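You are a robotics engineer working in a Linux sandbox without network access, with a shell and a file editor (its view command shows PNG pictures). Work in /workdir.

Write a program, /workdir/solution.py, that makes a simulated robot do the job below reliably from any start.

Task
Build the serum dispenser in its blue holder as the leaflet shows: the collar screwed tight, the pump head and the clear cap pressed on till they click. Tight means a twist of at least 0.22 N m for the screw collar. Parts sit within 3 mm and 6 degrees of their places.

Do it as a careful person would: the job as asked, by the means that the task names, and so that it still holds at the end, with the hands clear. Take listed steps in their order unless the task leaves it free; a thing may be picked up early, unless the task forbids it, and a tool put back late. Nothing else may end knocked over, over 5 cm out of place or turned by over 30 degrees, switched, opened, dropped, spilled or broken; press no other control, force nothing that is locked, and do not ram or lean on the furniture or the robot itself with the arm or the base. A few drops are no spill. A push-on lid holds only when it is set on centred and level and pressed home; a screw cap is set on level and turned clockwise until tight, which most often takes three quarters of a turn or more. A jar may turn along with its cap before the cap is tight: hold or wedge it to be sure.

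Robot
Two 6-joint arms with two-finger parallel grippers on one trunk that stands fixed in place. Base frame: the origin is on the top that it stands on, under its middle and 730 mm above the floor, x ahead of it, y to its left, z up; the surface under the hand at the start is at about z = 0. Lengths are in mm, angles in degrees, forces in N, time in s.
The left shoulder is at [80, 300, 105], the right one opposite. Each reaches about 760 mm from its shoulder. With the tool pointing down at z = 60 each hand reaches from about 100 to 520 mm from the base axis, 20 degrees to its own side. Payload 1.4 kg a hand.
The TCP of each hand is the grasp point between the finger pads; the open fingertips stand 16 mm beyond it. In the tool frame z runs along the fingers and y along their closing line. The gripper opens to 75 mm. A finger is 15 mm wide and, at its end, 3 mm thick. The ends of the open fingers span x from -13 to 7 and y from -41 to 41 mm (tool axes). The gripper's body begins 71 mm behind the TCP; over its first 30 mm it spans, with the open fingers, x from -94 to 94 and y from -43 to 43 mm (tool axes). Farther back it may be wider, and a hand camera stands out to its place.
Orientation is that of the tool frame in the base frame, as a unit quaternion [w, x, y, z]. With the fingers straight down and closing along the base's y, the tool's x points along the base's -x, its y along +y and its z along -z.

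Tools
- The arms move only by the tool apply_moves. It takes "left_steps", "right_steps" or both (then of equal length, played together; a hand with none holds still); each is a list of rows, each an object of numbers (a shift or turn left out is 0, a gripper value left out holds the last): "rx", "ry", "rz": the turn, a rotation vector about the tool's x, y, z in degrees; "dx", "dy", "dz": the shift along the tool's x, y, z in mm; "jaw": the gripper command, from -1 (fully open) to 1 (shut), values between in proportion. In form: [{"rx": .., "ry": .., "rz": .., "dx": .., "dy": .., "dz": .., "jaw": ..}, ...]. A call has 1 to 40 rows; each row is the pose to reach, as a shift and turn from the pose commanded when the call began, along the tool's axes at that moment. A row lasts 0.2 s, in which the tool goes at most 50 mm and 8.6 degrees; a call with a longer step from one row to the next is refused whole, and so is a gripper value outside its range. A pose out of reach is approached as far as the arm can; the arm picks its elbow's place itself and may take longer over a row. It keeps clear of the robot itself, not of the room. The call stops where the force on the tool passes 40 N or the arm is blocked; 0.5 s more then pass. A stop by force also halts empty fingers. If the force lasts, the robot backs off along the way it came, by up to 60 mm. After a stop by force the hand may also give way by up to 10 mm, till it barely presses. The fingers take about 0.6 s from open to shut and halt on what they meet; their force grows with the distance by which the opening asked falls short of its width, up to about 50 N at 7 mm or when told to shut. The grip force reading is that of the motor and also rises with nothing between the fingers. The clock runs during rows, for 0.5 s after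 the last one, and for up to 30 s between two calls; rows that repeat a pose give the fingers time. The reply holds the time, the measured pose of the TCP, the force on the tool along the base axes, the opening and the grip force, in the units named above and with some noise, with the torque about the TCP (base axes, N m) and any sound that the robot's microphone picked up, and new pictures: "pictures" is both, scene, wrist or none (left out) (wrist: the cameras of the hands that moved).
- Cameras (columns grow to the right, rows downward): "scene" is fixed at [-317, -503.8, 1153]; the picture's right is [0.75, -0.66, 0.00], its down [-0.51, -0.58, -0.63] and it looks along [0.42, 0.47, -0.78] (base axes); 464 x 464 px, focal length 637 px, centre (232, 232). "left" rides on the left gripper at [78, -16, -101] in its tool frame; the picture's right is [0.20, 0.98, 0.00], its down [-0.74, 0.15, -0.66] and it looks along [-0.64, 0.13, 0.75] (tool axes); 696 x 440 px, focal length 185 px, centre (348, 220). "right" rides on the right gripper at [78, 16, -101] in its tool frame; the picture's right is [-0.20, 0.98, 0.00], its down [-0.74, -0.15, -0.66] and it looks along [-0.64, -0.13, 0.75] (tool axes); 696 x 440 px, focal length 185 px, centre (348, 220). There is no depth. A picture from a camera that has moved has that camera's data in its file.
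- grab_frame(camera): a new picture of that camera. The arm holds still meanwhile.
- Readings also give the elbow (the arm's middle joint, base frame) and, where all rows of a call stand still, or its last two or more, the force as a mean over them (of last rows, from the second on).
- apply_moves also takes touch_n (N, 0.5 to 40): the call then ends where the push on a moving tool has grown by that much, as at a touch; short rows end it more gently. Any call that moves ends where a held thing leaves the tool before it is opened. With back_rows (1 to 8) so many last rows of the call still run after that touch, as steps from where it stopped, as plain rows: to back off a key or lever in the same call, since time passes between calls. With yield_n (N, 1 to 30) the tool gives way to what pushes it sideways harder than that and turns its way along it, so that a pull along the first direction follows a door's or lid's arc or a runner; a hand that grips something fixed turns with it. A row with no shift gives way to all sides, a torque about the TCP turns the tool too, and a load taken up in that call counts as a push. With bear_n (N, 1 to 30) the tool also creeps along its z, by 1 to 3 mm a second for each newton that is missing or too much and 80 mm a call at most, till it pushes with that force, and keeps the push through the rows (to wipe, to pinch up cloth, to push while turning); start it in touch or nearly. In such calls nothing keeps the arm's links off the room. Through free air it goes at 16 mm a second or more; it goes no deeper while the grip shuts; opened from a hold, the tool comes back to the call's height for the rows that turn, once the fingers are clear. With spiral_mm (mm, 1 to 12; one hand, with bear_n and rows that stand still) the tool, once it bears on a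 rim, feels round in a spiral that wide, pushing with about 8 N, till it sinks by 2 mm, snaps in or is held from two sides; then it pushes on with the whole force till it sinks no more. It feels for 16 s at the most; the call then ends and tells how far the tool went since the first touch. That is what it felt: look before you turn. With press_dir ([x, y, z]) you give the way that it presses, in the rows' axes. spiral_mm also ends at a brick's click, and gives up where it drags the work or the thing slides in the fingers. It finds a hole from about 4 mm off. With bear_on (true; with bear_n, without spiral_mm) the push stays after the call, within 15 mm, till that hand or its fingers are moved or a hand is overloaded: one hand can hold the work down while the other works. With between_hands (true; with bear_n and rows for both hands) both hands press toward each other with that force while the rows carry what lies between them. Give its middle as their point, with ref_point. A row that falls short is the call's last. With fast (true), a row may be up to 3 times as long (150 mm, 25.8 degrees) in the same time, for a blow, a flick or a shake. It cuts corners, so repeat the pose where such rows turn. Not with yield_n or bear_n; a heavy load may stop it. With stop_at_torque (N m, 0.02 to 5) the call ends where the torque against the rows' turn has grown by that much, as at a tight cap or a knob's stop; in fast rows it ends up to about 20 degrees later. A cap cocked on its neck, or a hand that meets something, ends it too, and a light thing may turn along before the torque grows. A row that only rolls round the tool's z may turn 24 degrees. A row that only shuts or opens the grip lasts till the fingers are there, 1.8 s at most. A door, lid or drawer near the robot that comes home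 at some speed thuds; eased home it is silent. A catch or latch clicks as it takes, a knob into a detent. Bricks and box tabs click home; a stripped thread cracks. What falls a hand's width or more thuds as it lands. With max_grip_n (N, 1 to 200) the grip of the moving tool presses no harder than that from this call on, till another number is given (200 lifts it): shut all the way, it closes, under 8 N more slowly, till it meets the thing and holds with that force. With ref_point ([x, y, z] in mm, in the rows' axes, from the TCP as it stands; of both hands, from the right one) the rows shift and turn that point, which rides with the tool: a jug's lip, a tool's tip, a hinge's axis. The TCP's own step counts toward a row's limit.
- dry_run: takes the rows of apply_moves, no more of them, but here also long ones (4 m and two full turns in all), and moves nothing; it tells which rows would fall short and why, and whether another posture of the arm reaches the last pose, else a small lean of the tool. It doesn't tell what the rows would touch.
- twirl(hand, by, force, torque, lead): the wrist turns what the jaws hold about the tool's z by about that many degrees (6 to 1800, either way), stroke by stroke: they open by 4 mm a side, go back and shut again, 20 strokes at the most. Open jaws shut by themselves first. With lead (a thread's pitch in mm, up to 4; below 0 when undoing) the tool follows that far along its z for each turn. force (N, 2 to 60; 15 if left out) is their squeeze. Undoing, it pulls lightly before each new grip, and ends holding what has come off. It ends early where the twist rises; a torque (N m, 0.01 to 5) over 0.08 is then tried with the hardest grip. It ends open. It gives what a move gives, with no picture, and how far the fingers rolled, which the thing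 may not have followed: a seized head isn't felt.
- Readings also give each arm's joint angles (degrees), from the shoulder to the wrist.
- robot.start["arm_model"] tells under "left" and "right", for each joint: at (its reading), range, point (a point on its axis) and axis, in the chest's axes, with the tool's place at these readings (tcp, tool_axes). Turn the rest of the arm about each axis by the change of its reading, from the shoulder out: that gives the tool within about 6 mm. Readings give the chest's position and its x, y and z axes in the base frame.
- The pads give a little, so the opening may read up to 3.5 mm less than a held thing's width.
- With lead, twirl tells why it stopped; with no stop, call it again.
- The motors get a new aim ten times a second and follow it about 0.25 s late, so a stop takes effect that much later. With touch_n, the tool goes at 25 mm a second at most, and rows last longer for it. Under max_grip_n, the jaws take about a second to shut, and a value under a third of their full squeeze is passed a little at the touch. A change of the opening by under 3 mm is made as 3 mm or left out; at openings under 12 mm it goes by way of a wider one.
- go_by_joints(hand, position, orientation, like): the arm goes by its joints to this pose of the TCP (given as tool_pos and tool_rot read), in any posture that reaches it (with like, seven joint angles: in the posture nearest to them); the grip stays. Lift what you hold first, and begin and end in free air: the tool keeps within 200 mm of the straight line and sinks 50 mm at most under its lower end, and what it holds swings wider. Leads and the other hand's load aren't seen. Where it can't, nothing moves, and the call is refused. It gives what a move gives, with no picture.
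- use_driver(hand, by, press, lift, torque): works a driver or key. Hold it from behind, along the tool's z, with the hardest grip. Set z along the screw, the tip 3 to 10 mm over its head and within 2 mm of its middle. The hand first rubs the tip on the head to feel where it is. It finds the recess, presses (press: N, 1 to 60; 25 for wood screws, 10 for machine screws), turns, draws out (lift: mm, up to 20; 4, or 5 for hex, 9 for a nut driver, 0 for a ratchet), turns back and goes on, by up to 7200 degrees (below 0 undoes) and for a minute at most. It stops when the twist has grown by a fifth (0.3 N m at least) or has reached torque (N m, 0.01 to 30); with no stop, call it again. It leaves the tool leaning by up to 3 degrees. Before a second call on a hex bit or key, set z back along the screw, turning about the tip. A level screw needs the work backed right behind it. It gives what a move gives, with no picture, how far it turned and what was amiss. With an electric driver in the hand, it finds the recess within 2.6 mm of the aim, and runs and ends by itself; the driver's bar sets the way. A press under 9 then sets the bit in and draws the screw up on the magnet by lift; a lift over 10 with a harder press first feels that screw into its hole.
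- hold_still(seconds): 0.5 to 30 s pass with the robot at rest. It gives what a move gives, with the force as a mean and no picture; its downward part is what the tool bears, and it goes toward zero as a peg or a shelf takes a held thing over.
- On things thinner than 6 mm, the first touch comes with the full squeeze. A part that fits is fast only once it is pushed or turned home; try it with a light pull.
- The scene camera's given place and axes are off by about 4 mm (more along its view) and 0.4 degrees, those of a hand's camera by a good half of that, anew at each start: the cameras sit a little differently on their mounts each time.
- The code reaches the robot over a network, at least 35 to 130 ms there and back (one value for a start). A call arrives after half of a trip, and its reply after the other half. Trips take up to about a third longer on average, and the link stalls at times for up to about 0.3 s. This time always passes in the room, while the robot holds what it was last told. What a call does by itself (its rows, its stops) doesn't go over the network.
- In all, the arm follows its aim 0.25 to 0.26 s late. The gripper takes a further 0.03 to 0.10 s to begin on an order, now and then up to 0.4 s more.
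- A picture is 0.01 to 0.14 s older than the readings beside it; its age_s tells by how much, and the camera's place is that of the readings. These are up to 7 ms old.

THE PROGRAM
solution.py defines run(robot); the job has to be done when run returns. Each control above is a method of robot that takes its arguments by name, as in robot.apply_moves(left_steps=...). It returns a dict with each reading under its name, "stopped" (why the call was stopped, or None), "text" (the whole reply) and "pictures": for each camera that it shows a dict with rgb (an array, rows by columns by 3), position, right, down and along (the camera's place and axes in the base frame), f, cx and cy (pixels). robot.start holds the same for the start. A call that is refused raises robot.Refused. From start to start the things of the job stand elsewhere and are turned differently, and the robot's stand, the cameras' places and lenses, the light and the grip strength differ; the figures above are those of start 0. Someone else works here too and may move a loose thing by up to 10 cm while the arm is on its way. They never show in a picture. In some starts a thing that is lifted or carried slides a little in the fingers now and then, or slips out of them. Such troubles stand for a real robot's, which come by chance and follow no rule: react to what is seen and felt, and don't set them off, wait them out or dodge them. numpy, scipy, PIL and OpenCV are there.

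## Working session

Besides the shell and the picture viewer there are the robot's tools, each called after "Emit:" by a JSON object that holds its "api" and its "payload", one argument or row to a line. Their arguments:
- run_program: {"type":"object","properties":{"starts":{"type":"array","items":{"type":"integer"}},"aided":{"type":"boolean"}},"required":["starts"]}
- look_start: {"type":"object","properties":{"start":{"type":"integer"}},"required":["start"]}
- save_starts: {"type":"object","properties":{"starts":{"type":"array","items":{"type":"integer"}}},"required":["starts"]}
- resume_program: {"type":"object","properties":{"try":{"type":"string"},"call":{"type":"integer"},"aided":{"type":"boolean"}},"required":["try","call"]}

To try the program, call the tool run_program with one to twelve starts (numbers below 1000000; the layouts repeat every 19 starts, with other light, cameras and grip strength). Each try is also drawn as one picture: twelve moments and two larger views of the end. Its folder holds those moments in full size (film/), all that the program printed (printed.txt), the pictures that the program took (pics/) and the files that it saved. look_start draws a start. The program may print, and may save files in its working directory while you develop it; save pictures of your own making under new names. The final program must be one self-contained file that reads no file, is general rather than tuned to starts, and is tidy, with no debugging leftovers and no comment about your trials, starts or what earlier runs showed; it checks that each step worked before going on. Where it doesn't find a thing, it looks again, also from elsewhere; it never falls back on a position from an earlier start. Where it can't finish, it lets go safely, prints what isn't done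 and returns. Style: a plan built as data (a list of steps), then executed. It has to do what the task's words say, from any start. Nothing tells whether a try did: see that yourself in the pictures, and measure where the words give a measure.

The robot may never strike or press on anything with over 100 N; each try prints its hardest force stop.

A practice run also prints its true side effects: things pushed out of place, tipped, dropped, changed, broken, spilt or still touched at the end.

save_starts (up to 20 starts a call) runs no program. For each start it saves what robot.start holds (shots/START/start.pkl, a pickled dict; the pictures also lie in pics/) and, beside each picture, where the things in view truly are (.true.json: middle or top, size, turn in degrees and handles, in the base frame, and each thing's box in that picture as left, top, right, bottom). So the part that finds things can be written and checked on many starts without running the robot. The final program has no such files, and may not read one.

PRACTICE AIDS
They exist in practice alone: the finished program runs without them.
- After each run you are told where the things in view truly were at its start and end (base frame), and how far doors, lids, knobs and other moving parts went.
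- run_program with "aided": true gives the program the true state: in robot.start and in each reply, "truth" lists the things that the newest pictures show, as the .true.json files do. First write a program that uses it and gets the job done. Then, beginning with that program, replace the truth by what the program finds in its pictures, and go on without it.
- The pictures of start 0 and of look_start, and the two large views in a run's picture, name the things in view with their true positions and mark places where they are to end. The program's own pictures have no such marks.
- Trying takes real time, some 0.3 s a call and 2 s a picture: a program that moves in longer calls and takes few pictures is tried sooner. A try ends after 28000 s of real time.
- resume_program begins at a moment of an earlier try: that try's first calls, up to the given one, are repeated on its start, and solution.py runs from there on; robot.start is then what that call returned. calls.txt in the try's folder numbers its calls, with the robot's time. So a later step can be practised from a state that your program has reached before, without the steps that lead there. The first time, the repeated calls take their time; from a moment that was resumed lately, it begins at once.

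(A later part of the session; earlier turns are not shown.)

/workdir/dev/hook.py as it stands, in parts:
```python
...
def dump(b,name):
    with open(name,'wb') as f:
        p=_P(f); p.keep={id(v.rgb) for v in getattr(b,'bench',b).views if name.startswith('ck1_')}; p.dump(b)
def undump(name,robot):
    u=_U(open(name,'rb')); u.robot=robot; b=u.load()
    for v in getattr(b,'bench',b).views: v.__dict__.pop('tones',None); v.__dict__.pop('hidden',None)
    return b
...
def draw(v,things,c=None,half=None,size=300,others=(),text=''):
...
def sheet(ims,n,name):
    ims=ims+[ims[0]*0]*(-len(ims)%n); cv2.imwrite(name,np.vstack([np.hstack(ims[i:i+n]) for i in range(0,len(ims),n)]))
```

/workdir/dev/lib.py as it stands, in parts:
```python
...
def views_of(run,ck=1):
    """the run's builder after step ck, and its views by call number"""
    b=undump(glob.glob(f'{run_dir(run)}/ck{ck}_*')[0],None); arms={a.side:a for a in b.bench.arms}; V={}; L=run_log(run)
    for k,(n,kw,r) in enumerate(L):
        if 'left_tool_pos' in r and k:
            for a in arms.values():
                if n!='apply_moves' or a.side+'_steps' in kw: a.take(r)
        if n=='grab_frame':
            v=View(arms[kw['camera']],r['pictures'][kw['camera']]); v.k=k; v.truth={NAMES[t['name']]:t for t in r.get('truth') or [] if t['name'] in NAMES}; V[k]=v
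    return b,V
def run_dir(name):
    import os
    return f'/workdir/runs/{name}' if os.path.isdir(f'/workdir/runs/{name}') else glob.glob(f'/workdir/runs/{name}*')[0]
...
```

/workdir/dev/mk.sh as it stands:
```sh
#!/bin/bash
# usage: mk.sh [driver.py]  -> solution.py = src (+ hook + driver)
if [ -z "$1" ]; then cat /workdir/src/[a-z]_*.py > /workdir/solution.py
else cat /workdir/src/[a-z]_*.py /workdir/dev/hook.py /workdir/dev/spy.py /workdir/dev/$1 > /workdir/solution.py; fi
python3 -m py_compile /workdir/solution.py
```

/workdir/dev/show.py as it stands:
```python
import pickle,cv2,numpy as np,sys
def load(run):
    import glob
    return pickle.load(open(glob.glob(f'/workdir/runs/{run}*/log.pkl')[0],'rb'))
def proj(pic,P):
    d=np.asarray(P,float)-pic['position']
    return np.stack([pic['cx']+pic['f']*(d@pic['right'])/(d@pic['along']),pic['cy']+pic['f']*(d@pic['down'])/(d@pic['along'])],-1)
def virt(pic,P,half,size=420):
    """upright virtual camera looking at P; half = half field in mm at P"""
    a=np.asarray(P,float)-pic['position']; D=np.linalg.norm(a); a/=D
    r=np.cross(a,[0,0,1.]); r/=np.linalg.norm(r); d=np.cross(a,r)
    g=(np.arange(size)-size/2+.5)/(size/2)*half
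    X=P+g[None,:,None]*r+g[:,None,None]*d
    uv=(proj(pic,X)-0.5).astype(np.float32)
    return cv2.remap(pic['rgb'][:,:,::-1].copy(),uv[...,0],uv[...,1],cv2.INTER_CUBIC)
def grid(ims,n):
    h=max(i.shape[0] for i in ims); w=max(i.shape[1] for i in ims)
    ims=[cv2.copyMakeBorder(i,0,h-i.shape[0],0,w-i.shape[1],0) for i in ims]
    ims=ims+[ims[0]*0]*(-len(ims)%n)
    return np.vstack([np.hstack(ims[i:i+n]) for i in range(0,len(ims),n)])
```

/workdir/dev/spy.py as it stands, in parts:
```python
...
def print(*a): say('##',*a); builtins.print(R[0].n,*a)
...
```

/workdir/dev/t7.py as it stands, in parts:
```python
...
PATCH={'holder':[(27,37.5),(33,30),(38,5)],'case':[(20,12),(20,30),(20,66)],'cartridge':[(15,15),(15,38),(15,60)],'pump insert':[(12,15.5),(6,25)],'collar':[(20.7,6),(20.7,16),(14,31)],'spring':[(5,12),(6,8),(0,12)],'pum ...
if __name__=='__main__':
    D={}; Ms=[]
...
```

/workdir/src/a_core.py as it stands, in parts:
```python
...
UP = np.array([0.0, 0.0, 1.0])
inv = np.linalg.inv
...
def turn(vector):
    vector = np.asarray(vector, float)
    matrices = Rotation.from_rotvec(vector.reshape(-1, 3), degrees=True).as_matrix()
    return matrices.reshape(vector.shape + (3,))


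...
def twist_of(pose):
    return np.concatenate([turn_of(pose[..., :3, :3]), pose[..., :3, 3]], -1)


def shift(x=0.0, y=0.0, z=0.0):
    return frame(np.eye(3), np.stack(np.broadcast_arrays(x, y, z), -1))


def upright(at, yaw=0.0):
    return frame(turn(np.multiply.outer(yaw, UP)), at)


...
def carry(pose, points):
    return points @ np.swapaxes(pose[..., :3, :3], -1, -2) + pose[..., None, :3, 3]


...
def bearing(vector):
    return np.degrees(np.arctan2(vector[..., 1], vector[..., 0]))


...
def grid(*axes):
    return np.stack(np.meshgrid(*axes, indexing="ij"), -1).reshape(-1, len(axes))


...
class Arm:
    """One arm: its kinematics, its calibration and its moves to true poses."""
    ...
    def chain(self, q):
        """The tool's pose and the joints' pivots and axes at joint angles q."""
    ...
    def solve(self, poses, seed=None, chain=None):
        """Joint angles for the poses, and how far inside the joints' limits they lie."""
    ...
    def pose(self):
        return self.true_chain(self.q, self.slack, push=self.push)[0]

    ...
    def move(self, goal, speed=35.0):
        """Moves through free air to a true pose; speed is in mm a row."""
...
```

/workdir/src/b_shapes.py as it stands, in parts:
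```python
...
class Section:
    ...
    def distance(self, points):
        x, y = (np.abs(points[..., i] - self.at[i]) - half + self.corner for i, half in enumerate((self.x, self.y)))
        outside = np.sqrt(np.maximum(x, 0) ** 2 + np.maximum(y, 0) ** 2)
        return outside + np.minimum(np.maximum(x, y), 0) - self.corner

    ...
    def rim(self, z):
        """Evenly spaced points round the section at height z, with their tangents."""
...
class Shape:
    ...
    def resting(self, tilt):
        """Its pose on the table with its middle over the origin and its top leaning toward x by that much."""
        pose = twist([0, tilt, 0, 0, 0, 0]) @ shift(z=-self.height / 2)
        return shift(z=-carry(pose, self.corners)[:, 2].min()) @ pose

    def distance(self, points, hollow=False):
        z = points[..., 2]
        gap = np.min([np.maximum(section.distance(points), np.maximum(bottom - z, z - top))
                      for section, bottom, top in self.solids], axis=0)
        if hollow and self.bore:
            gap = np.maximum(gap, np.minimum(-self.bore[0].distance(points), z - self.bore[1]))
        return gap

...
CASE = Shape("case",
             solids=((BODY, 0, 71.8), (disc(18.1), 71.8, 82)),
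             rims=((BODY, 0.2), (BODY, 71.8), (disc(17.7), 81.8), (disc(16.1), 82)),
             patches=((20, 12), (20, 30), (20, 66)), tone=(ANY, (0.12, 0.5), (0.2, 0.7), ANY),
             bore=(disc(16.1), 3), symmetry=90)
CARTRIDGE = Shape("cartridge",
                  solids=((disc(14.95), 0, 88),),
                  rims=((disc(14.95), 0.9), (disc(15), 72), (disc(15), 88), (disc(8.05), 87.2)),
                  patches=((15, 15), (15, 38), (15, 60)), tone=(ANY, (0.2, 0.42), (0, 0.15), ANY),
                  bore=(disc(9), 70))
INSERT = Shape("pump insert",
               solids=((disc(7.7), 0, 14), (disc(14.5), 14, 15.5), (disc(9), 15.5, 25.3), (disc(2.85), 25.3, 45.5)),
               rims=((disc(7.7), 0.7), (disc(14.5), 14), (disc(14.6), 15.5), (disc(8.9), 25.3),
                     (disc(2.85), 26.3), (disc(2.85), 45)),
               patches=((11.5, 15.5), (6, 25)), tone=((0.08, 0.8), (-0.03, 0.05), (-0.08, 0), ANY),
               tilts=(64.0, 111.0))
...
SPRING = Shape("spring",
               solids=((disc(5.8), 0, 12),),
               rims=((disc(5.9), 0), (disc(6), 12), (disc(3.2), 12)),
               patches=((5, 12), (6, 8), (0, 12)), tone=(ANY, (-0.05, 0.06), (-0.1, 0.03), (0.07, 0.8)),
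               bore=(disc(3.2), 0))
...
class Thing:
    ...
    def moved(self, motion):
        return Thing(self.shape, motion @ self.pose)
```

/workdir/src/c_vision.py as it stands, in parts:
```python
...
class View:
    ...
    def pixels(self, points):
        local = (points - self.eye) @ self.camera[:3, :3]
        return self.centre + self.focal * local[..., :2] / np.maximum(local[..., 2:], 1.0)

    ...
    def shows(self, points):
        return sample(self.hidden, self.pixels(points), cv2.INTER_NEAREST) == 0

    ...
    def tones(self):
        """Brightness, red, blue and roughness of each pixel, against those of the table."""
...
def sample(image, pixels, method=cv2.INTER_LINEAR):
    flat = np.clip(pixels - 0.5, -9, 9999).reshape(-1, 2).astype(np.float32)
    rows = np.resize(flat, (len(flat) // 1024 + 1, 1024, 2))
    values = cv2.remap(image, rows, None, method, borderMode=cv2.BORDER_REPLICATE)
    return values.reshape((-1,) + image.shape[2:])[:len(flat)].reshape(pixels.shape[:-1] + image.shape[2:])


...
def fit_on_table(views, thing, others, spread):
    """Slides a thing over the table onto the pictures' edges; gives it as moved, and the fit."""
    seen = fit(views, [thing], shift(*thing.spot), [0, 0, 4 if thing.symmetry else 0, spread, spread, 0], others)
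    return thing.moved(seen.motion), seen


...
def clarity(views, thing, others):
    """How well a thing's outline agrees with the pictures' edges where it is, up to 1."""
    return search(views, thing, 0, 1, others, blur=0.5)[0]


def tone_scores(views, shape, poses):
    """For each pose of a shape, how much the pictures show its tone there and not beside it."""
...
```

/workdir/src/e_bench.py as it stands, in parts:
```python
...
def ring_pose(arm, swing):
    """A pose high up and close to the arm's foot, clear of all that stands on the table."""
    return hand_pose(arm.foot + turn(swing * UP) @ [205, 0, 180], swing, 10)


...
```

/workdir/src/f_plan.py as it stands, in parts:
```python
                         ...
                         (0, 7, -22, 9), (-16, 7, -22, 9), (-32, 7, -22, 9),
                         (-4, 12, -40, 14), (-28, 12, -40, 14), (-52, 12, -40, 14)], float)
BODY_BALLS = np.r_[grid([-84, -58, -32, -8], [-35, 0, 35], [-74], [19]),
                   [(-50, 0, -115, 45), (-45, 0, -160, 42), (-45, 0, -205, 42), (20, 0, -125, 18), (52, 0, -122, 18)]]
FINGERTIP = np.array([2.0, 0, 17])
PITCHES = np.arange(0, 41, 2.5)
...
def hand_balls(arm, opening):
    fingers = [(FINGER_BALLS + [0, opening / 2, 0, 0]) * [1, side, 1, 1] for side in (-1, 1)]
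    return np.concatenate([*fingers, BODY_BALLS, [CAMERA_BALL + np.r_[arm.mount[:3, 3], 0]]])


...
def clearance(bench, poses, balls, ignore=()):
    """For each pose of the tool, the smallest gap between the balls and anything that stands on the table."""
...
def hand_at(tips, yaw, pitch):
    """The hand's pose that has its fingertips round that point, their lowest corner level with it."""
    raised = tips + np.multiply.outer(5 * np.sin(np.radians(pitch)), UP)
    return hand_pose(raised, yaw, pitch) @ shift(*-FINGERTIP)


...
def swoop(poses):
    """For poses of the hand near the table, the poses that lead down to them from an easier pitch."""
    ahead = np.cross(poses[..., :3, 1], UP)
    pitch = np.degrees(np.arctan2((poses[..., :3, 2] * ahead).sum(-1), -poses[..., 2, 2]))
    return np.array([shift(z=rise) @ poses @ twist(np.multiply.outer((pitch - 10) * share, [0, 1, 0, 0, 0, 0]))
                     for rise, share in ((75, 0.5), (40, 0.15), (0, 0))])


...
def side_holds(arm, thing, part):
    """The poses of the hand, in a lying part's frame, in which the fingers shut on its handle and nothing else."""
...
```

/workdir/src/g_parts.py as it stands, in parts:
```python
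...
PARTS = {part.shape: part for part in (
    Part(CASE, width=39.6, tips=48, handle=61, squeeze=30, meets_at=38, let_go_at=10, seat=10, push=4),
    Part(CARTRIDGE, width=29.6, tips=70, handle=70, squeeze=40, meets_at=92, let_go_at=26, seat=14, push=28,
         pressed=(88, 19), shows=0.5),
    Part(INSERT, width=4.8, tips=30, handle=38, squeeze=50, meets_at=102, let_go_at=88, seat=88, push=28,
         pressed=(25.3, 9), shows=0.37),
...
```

View /workdir/dev/v.png

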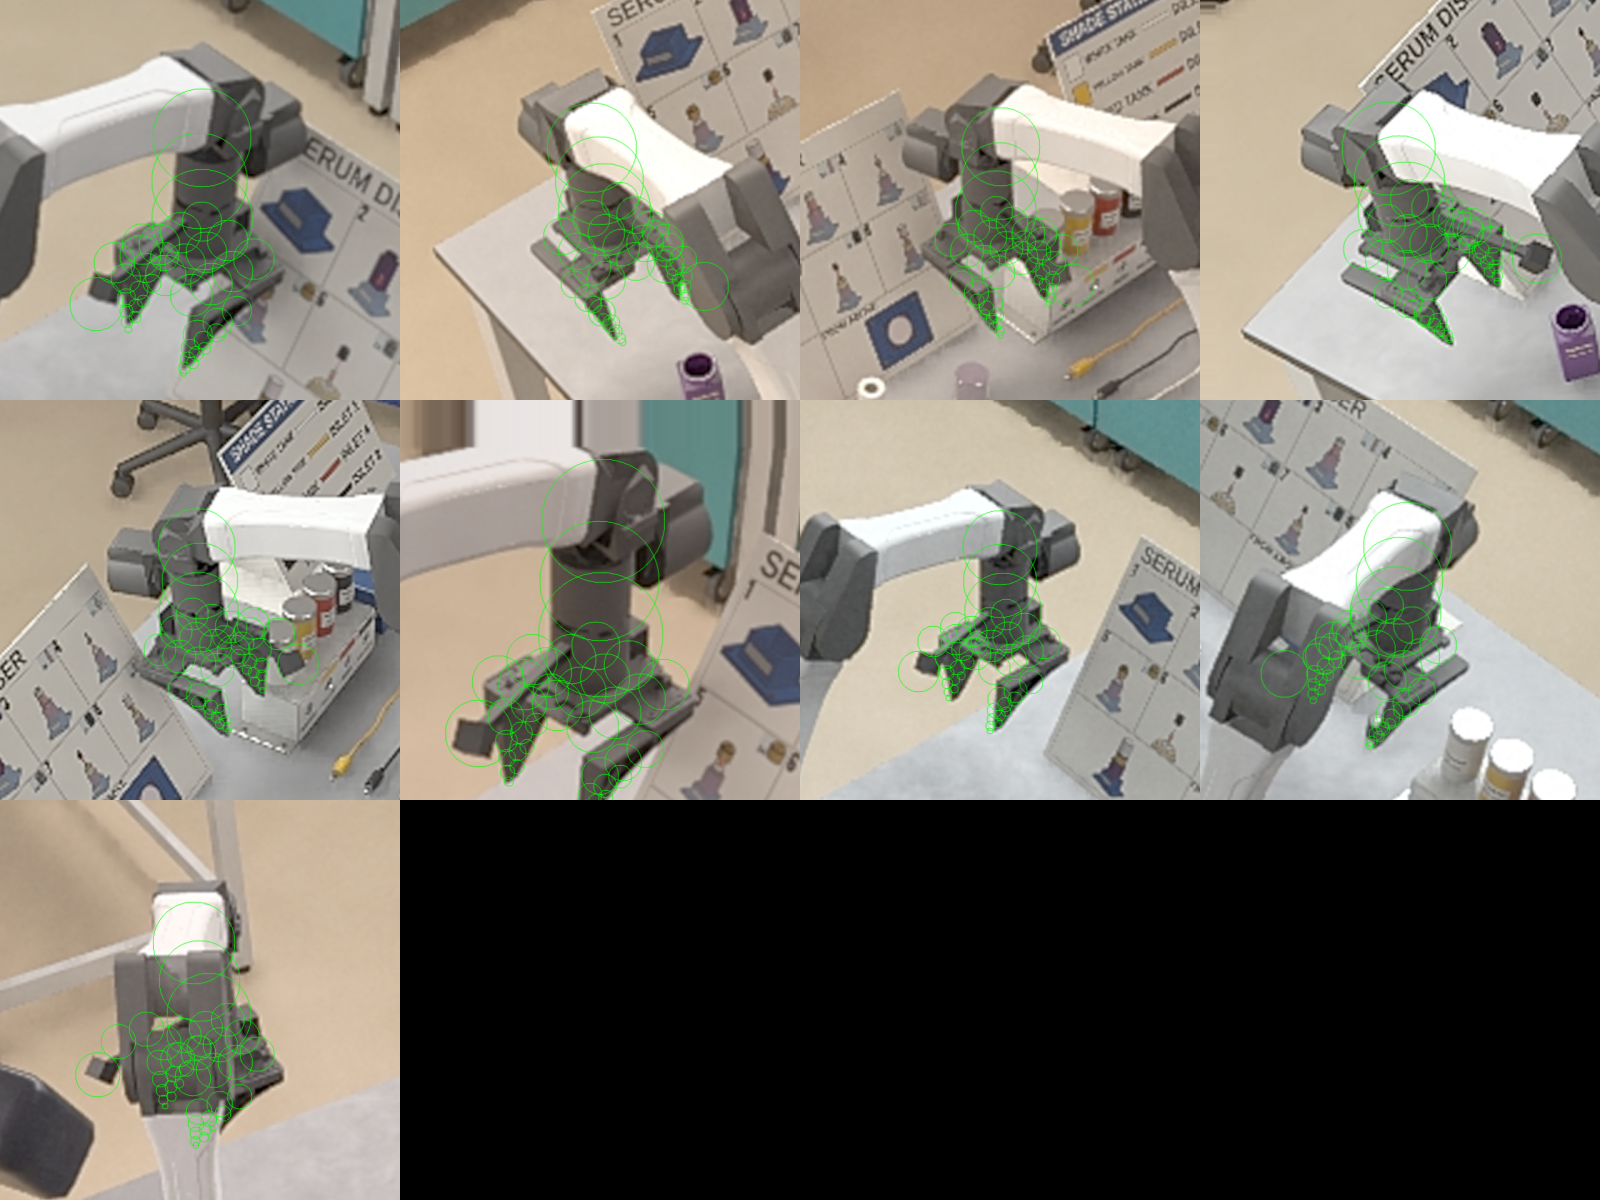

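```bash
cd /workdir/dev; cat > q6.py <<'E'
from lib import *
b,V=views_of('036_start2',1); ims=[]
t=Thing(SPRING,upright([298.5,-119.4,0]))
for k in list(range(660,720)):
    if k in V:
        v=V[k]
        if v.shows(t.middle) and np.linalg.norm(v.eye-t.at)<330:
            ts=tone_scores([v],SPRING,t.pose[None])[0]; f,s=fit_on_table([v],t,[],2)
            ins=carry(t.pose@upright(np.zeros(3),bearing((v.eye-t.at)@t.pose[:3,:3])),np.array([(r*np.cos(a),r*np.sin(a),z) for r,z in SPRING.patches for a in (-.8,0,.8)]))
            print(k,v.arm.side,round(np.linalg.norm(v.eye-t.at)),'%.2f'%ts,'%.2f'%clarity([v],t,[]),(f.at-t.at)[:2],'%.2f %.2f'%(s.match,clarity([v],f,[])),sample(v.tones.astype(np.float32),v.pixels(ins)).mean(0))
            ims.append(draw(v,[t],c=t.middle,half=22,size=180,text=f'{k} {ts:.2f}'))
t=Thing(INSERT,upright([322,147,0],0)@INSERT.resting(111))
for k in list(range(301,328))+[346,348,350]:
    if k in V and V[k].shows(t.middle) and np.linalg.norm(V[k].eye-t.at)<330: ims.append(draw(V[k],[t.moved(shift(z=-900))],c=t.middle,half=40,size=180,text=f'{k}'))
sheet(ims,8,'v.png')
E
python3 q6.py
```

```text
663 left 322 0.42 0.21 [ 0.47 -0.5 ] 0.58 0.24 [-0.13  0.01 -0.03  0.11]
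667 left 297 0.01 0.04 [-1.74  0.64] 0.40 0.05 [-0.08  0.01 -0.03  0.07]
669 left 309 0.46 0.33 [ 0.24 -0.15] 0.57 0.34 [-0.15  0.02 -0.03  0.13]
678 left 302 0.46 0.26 [0.06 0.52] 0.39 0.26 [-0.15  0.01 -0.03  0.12]
682 left 308 0.36 0.18 [ 0.37 -0.55] 0.47 0.20 [-0.08  0.01 -0.03  0.09]
684 left 315 0.33 0.27 [ 0.7  -0.48] 0.65 0.29 [ 0.03  0.01 -0.03  0.08]
688 left 309 0.43 0.22 [0.26 1.29] 0.43 0.26 [-0.27  0.01 -0.03  0.11]
692 left 320 0.02 -0.14 [-1.56 -0.31] 0.16 -0.08 [-0.24  0.16 -0.39  0.08]
695 right 225 0.54 0.71 [-0.17  0.16] 0.92 0.72 [-0.51  0.02 -0.02  0.24]
697 right 236 0.61 0.46 [0.01 0.08] 0.76 0.45 [-0.65  0.03 -0.06  0.28]
699 right 238 0.45 0.56 [ 0.39 -0.31] 0.89 0.58 [-0.26  0.   -0.03  0.31]
705 right 326 0.49 0.32 [-0.86  0.33] 0.81 0.34 [-0.24  0.02 -0.03  0.21]
713 left 189 0.59 0.54 [-0.04 -0.08] 0.85 0.54 [-0.22  0.01 -0.03  0.22]
715 left 157 0.41 0.36 [-0.95  0.08] 0.36 0.30 [-0.09  0.01 -0.02  0.1 ]
717 left 151 0.19 0.32 [-0.03 -0.14] 0.46 0.31 [-0.07  0.   -0.03  0.1 ]
```

View /workdir/dev/v.png

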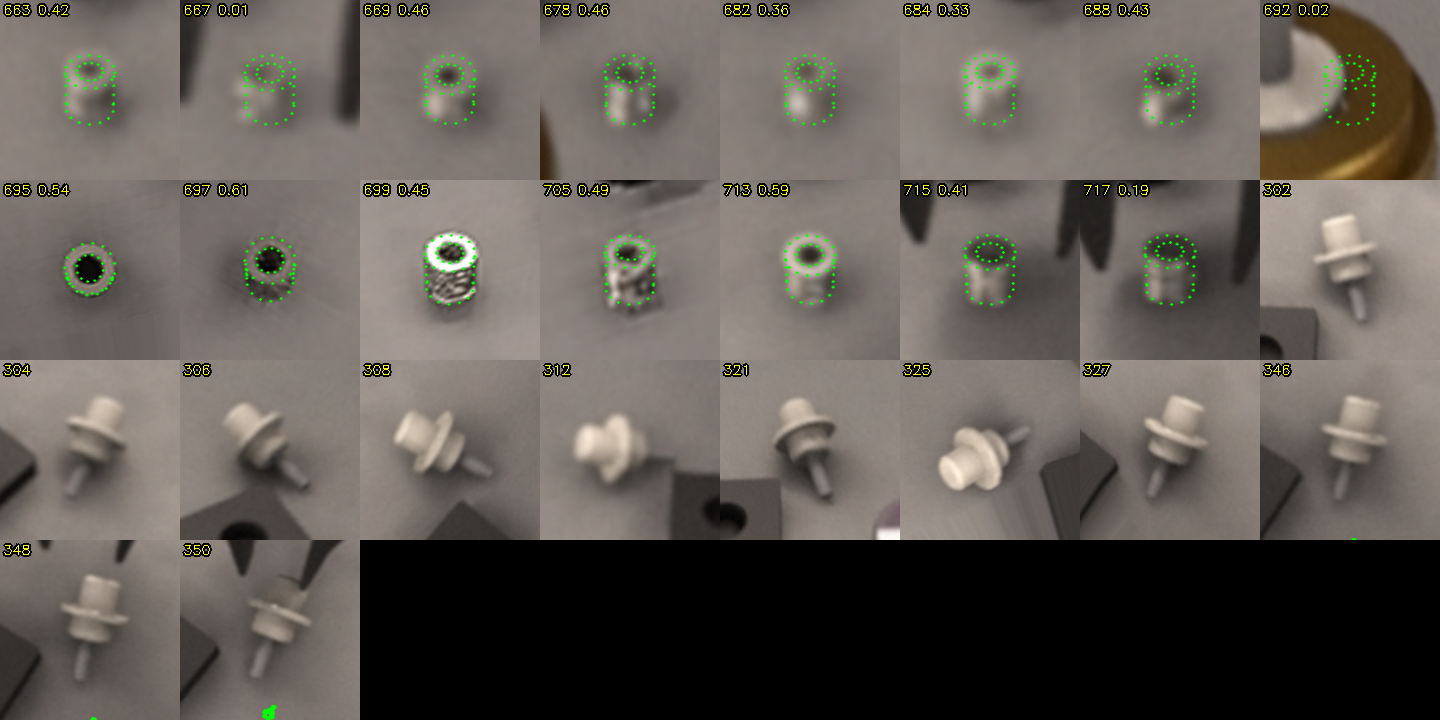

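```bash
cd /workdir; python3 - <<'E'
def sub(p,a,b):
    s=open(p).read(); assert s.count(a)==1,(p,a,s.count(a)); open(p,'w').write(s.replace(a,b))
f='src/f_plan.py'
sub(f,'''                         (-4, 12, -40, 14), (-28, 12, -40, 14), (-52, 12, -40, 14)], float)
BODY_BALLS = np.r_[grid([-84, -58, -32, -8], [-35, 0, 35], [-74], [19]),
                   [(-50, 0, -115, 45), (-45, 0, -160, 42), (-45, 0, -205, 42), (20, 0, -125, 18), (52, 0, -122, 18)]]
''','''                         (-4, 12, -40, 14), (-28, 12, -40, 14), (-52, 12, -40, 14),
                         (-10, 16, -66, 17), (-45, 16, -66, 17), (-80, 16, -66, 17)], float)
BODY_BALLS = np.r_[grid([-84, -58, -32, -8], [-25, 0, 25], [-74], [19]),
                   [(-50, 0, -115, 45), (-45, 0, -160, 42), (-45, 0, -205, 42), (20, 0, -125, 18), (52, 0, -122, 18)],
                   [(-45 - 62 * np.cos(a), 62 * np.sin(a), -180, 36) for a in np.radians(range(-120, 121, 40))]]
''')
E
cd dev; cat > p2.py <<'E'
from lib import *
RUNS=['036_start%d'%s for s in (0,1,2,3,7,8,9,10,11,13,14,18)]+['031_start%d'%s for s in (4,5,6,12,15)]
def load(run,ck=1): return undump(glob.glob(f'{run_dir(run)}/ck{ck}_*')[0],None)
def fallen(bench,sh,rng,n,tilt=90):
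    t0=bench.loose[sh]; out=[]
    while len(out)<n:
        a=rng.uniform(0,360); d=rng.uniform(25,70)
        t=Thing(sh,upright(t0.spot+turn(a*UP)[:,0]*d,a+rng.normal(0,15)+180*(rng.random()<.25))@sh.resting(tilt))
        P=carry(t.pose,np.concatenate([s.rim(z)[0] for s,lo,hi in sh.solids for z in np.linspace(lo,hi,8)]))
        if min(o.distance(P).min() for o in bench.things+bench.frame if o is not t0)>0 and bench.clutter.query(P)[0].min()>4: out.append(t)
    return out
if __name__=='__main__':
  rng=np.random.default_rng(0); R=[]
  for run in RUNS:
    b=load(run); bench=b.bench; part=PARTS[CASE]; row=[]
    for t in fallen(bench,CASE,rng,20):
        bench.loose[CASE]=t; r=[]
        for handles,op in (((61,),57.6),((61,),50),((61,38,14),57.6),((61,38,14),50),((61,50,38,26,14),50)):
            import dataclasses
            holds=np.concatenate([side_holds(b.arm,t,dataclasses.replace(part,handle=h)) for h in handles]); P=t.pose@holds; P=P[-P[:,2,2]>.35]; best=-99
            for arm in bench.workers:
                g=clearance(bench,swoop(P),hand_balls(arm,op),[t]).min(0); ok=arm.solve(swoop(P))[1].min(0)>1
                best=max(best,g[ok].max(initial=-99))
            r.append(best)
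        row.append(r)
    row=np.array(row); R.append(row); print(run,(row>6).mean(0),(row>1).mean(0),(row>-99).mean(0)[-1],flush=True)
  R=np.concatenate(R); print([(R>g).mean(0) for g in (6,3,1,-3,-98)])
E
timeout 550 python3 p2.py
```

```text
036_start0 [0.7 0.8 0.9 0.9 0.9] [0.85 0.85 0.9  0.95 0.95] 1.0
036_start1 [0.8  0.85 1.   1.   1.  ] [0.9 0.9 1.  1.  1. ] 1.0
036_start2 [0.85 0.9  1.   1.   1.  ] [0.95 0.95 1.   1.   1.  ] 1.0
036_start3 [0.9 0.9 1.  1.  1. ] [0.9 0.9 1.  1.  1. ] 1.0
036_start7 [1. 1. 1. 1. 1.] [1. 1. 1. 1. 1.] 1.0
036_start8 [0.95 0.95 1.   1.   1.  ] [1.   0.95 1.   1.   1.  ] 1.0
036_start9 [0.7  0.8  0.95 0.95 0.95] [0.85 0.95 1.   1.   1.  ] 1.0
036_start10 [0.8 0.9 1.  1.  1. ] [0.9 0.9 1.  1.  1. ] 1.0
036_start11 [0.95 0.95 1.   1.   1.  ] [0.95 0.95 1.   1.   1.  ] 1.0
036_start13 [0.85 0.9  1.   1.   1.  ] [0.95 1.   1.   1.   1.  ] 1.0
036_start14 [0.95 1.   1.   1.   1.  ] [1. 1. 1. 1. 1.] 1.0
036_start18 [0.95 0.95 1.   1.   1.  ] [0.95 0.95 1.   1.   1.  ] 1.0
031_start4 [0.45 0.55 1.   1.   1.  ] [0.8 0.8 1.  1.  1. ] 1.0
031_start5 [1. 1. 1. 1. 1.] [1. 1. 1. 1. 1.] 1.0
031_start6 [0.8  0.85 1.   1.   1.  ] [1. 1. 1. 1. 1.] 1.0
031_start12 [0.95 0.95 1.   1.   1.  ] [0.95 0.95 1.   1.   1.  ] 1.0
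```

```bash
cd /workdir/dev; cat > p3.py <<'E'
from p2 import *
import dataclasses
for run,ck,sh,at,yaw in (('036_start3',1,CASE,(264.9,307.3),157),('036_start9',1,CASE,(315.8,-85.1),-90),('036_start0',2,CARTRIDGE,(127,191.5),79),('036_start1',2,CARTRIDGE,(428.5,-132.7),-73),('036_start8',2,CARTRIDGE,(252.1,168.7),59)):
    b=load(run,ck); bench=b.bench; part=PARTS[sh]
    t=bench.loose[sh]=Thing(sh,upright([*at,0],yaw)@sh.resting(90))
    for h in (part.handle,38,14):
        holds=side_holds(b.arm,t,dataclasses.replace(part,handle=h)); P=t.pose@holds; P=P[-P[:,2,2]>.35]; out=[]
        for arm in bench.workers:
            g=clearance(bench,swoop(P),hand_balls(arm,part.opening),[t]).min(0); ok=arm.solve(swoop(P))[1].min(0)>1
            out.append('%s n%d ok%d gap %.0f (any %.0f)'%(arm.side,len(P),ok.sum(),g[ok].max(initial=-99),g.max()))
        print(run,sh.name,h,*out)
E
python3 p3.py
```

```text
036_start3 case 61 left n34 ok17 gap 1 (any 1) right n34 ok0 gap -99 (any 1)
036_start3 case 38 left n34 ok16 gap 14 (any 14) right n34 ok0 gap -99 (any 14)
036_start3 case 14 left n30 ok16 gap 32 (any 32) right n30 ok0 gap -99 (any 32)
036_start9 case 61 left n34 ok3 gap -3 (any -1) right n34 ok27 gap -1 (any -1)
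036_start9 case 38 left n34 ok4 gap -7 (any -7) right n34 ok23 gap -7 (any -7)
036_start9 case 14 left n30 ok5 gap 8 (any 15) right n30 ok15 gap 15 (any 15)
036_start0 cartridge 70 left n34 ok25 gap -3 (any -3) right n34 ok1 gap -20 (any 2)
036_start0 cartridge 38 left n34 ok24 gap 2 (any 2) right n34 ok3 gap -2 (any 2)
036_start0 cartridge 14 left n30 ok19 gap 6 (any 10) right n30 ok4 gap 10 (any 20)
036_start1 cartridge 70 left n34 ok0 gap -99 (any 0) right n34 ok33 gap 0 (any 0)
036_start1 cartridge 38 left n34 ok0 gap -99 (any 9) right n34 ok34 gap 9 (any 9)
036_start1 cartridge 14 left n30 ok0 gap -99 (any 16) right n30 ok30 gap 16 (any 16)
036_start8 cartridge 70 left n34 ok29 gap -4 (any -4) right n34 ok0 gap -99 (any -4)
036_start8 cartridge 38 left n34 ok30 gap 2 (any 2) right n34 ok2 gap -5 (any 2)
036_start8 cartridge 14 left n30 ok27 gap 2 (any 2) right n30 ok3 gap 1 (any 2)
```

```bash
cd /workdir; cat > dev/w5.py <<'E'
def run(robot):
    arm=Arm(robot,'left'); arm.opening=58; arm.move(ring_pose(arm,0)); arm.move(hand_at(arm.foot+[250,0,100],0,0)); out=[]; rng=np.random.default_rng(0)
    while len(out)<900:
        r,sw,yaw,pitch,z=rng.uniform(70,230),rng.uniform(-135,60),rng.uniform(-100,100),rng.uniform(-50,45),rng.uniform(4,70)
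        P=hand_at(arm.foot+turn(sw*UP)@[r,0,z],sw+yaw,pitch); q,room=arm.solve(P)
        if room<1: continue
        row=twist_of(inv(arm.chain(arm.order)[0])@arm.chain(q)[0])
        t=robot.dry_run(left_steps=[dict(zip(("rx", "ry", "rz", "dx", "dy", "dz"), map(float, row)), jaw=-.5)])
        out.append((r,sw,yaw,pitch,z,P,q,t['text']))
        if len(out)<4: builtins.print(t)
    pickle.dump(out,open('dry.pkl','wb'))
E
dev/mk.sh w5.py
```

```text
(no output)
```

Emit:
{"api": "run_program", "payload": {
  "starts": [1],
  "aided": true
}}

```text
start 1: the program ran to its end; ended at 90 s after 902 calls; force stops 0; side effects: none; picture: runs/037_start1/film.png
truly, at the start (base frame, mm): square outer case middle [388.0, 78.0, 41.0], turned 54.0 degrees; serum cartridge middle [410.0, -61.0, 44.0], turned 174.0 degrees; pump insert middle [114.0, 127.0, 23.0], turned -38.0 degrees; return spring middle [430.0, 8.0, 6.0], turned -123.0 degrees; screw collar middle [138.0, 22.0, 15.0], turned 52.0 degrees; pump head middle [206.0, 18.0, 13.0], turned 125.0 degrees; clear cap middle [156.0, -62.0, 21.0], turned -29.0 degrees; yellow hose plug middle [339.0, -285.0, 7.0], turned 180.0 degrees; black hose plug middle [293.0, -285.0, 7.0], turned 180.0 degrees; pump stand middle [280.0, 190.0, 7.0], turned -90.0 degrees; white hose plug middle [247.0, -285.0, 7.0], turned 180.0 degrees; red hose plug middle [201.0, -285.0, 7.0], turned 180.0 degrees; serum dispenser leaflet middle [572.0, -19.0, 133.0], turned -92.0 degrees
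truly, at the end (base frame, mm): square outer case middle [388.0, 78.0, 41.0], turned 54.0 degrees; serum cartridge middle [410.0, -61.0, 44.0], turned 174.0 degrees; pump insert middle [114.0, 127.0, 23.0], turned -38.0 degrees; return spring middle [430.0, 8.0, 6.0], turned -123.0 degrees; screw collar middle [138.0, 22.0, 15.0], turned 52.0 degrees; pump head middle [206.0, 18.0, 13.0], turned 125.0 degrees; clear cap middle [156.0, -62.0, 21.0], turned -29.0 degrees; yellow hose plug middle [339.0, -285.0, 7.0], turned 180.0 degrees; black hose plug middle [293.0, -285.0, 7.0], turned 180.0 degrees; pump stand middle [280.0, 190.0, 7.0], turned -90.0 degrees; white hose plug middle [247.0, -285.0, 7.0], turned 180.0 degrees; red hose plug middle [201.0, -285.0, 7.0], turned 180.0 degrees; serum dispenser leaflet middle [572.0, -19.0, 133.0], turned -92.0 degrees
, 'centre': [201.0, -285.0, 7.0], 'size': [15.0, 15.0, 45.0], 'yaw': 180.0, 'tilt': 90, 'foot_top_z': [-1.0, 16.0]}, {'name': 'serum dispenser leaflet', 'centre': [572.0, -19.0, 133.0], 'size': [420.0, 193.0, 265.0], 'yaw': -92.0, 'tilt': 0, 'foot_top_z': [0.0, 265.0]}], 'pictures': {}}
{'stopped': None, 'text': "left hand would fall short: row 1 (row 1: the arm would meet the robot's body; short by 103.0 mm and 19.0 degrees; no clear posture reaches the last pose from here)", 'left hand would fall short': "row 1 (row 1: the arm would meet the robot's body; short by 103.0 mm and 19.0 degrees; no clear posture reaches the last pose from here)", 'truth': [{'name': 'square outer case', 'centre': [388.0, 78.0, 41.0], 'size': [40.0, 40.0, 82.0], 'yaw': 54.0, 'tilt': 0, 'foot_top_z': [0.0, 82.0]}, {'name': 'serum cartridge', 'centre': [410.0, -61.0, 44.0], 'size': [30.0, 30.0, 88.0], 'yaw': 174.0, 'tilt': 0, 'foot_top_z':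 [0.0, 88.0]}, {'name': 'pump insert', 'centre': [114.0, 127.0, 23.0], 'size': [29.0, 29.0, 46.0], 'yaw': -38.0, 'tilt': 0, 'foot_top_z': [0.0, 46.0]}, {'name': 'return spring', 'centre': [430.0, 8.0, 6.0], 'size': [12.0, 12.0, 12.0], 'yaw': -123.0, 'tilt': 0, 'foot_top_z': [0.0, 12.0]}, {'name': 'screw collar', 'centre': [138.0, 22.0, 15.0], 'size': [42.0, 42.0, 31.0], 'yaw': 52.0, 'tilt': 0, 'foot_top_z': [0.0, 31.0]}, {'name': 'pump head', 'centre': [206.0, 18.0, 13.0], 'size': [22.0, 22.0, 25.0], 'yaw': 125.0, 'tilt': 0, 'foot_top_z': [0.0, 25.0]}, {'name': 'clear cap', 'centre': [156.0, -62.0, 21.0], 'size': [40.0, 40.0, 42.0], 'yaw': -29.0, 'tilt': 0, 'foot_top_z': [0.0, 42.0]}, {'name': 'yellow hose plug', 'centre': [339.0, -285.0, 7.0], 'size': [15.0, 15.0, 45.0], 'yaw': 180.0, 'tilt': 90, 'foot_top_z': [-1.0, 16.0]}, {'name': 'black hose plug', 'centre': [293.0, -285.0, 7.0], 'size': [15.0, 15.0, 45.0], 'yaw': 180.0, 'tilt': 90, 'foot_top_z': [-1.0, 16.0]}, {'name': 'pump stand', 'centre': [280.0, 190.0, 7.0], 'size': [44.0, 44.0, 14.0], 'yaw': -90.0, 'tilt': 0, 'foot_top_z': [0.0, 14.0]}, {'name': 'white hose plug', 'centre': [247.0, -285.0, 7.0], 'size': [15.0, 15.0, 45.0], 'yaw': 180.0, 'tilt': 90, 'foot_top_z': [-1.0, 16.0]}, {'name': 'red hose plug', 'centre': [201.0, -285.0, 7.0], 'size': [15.0, 15.0, 45.0], 'yaw': 180.0, 'tilt': 90, 'foot_top_z': [-1.0, 16.0]}, {'name': 'serum dispenser leaflet', 'centre': [572.0, -19.0, 133.0], 'size': [420.0, 193.0, 265.0], 'yaw': -92.0, 'tilt': 0, 'foot_top_z': [0.0, 265.0]}], 'pictures': {}}
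```

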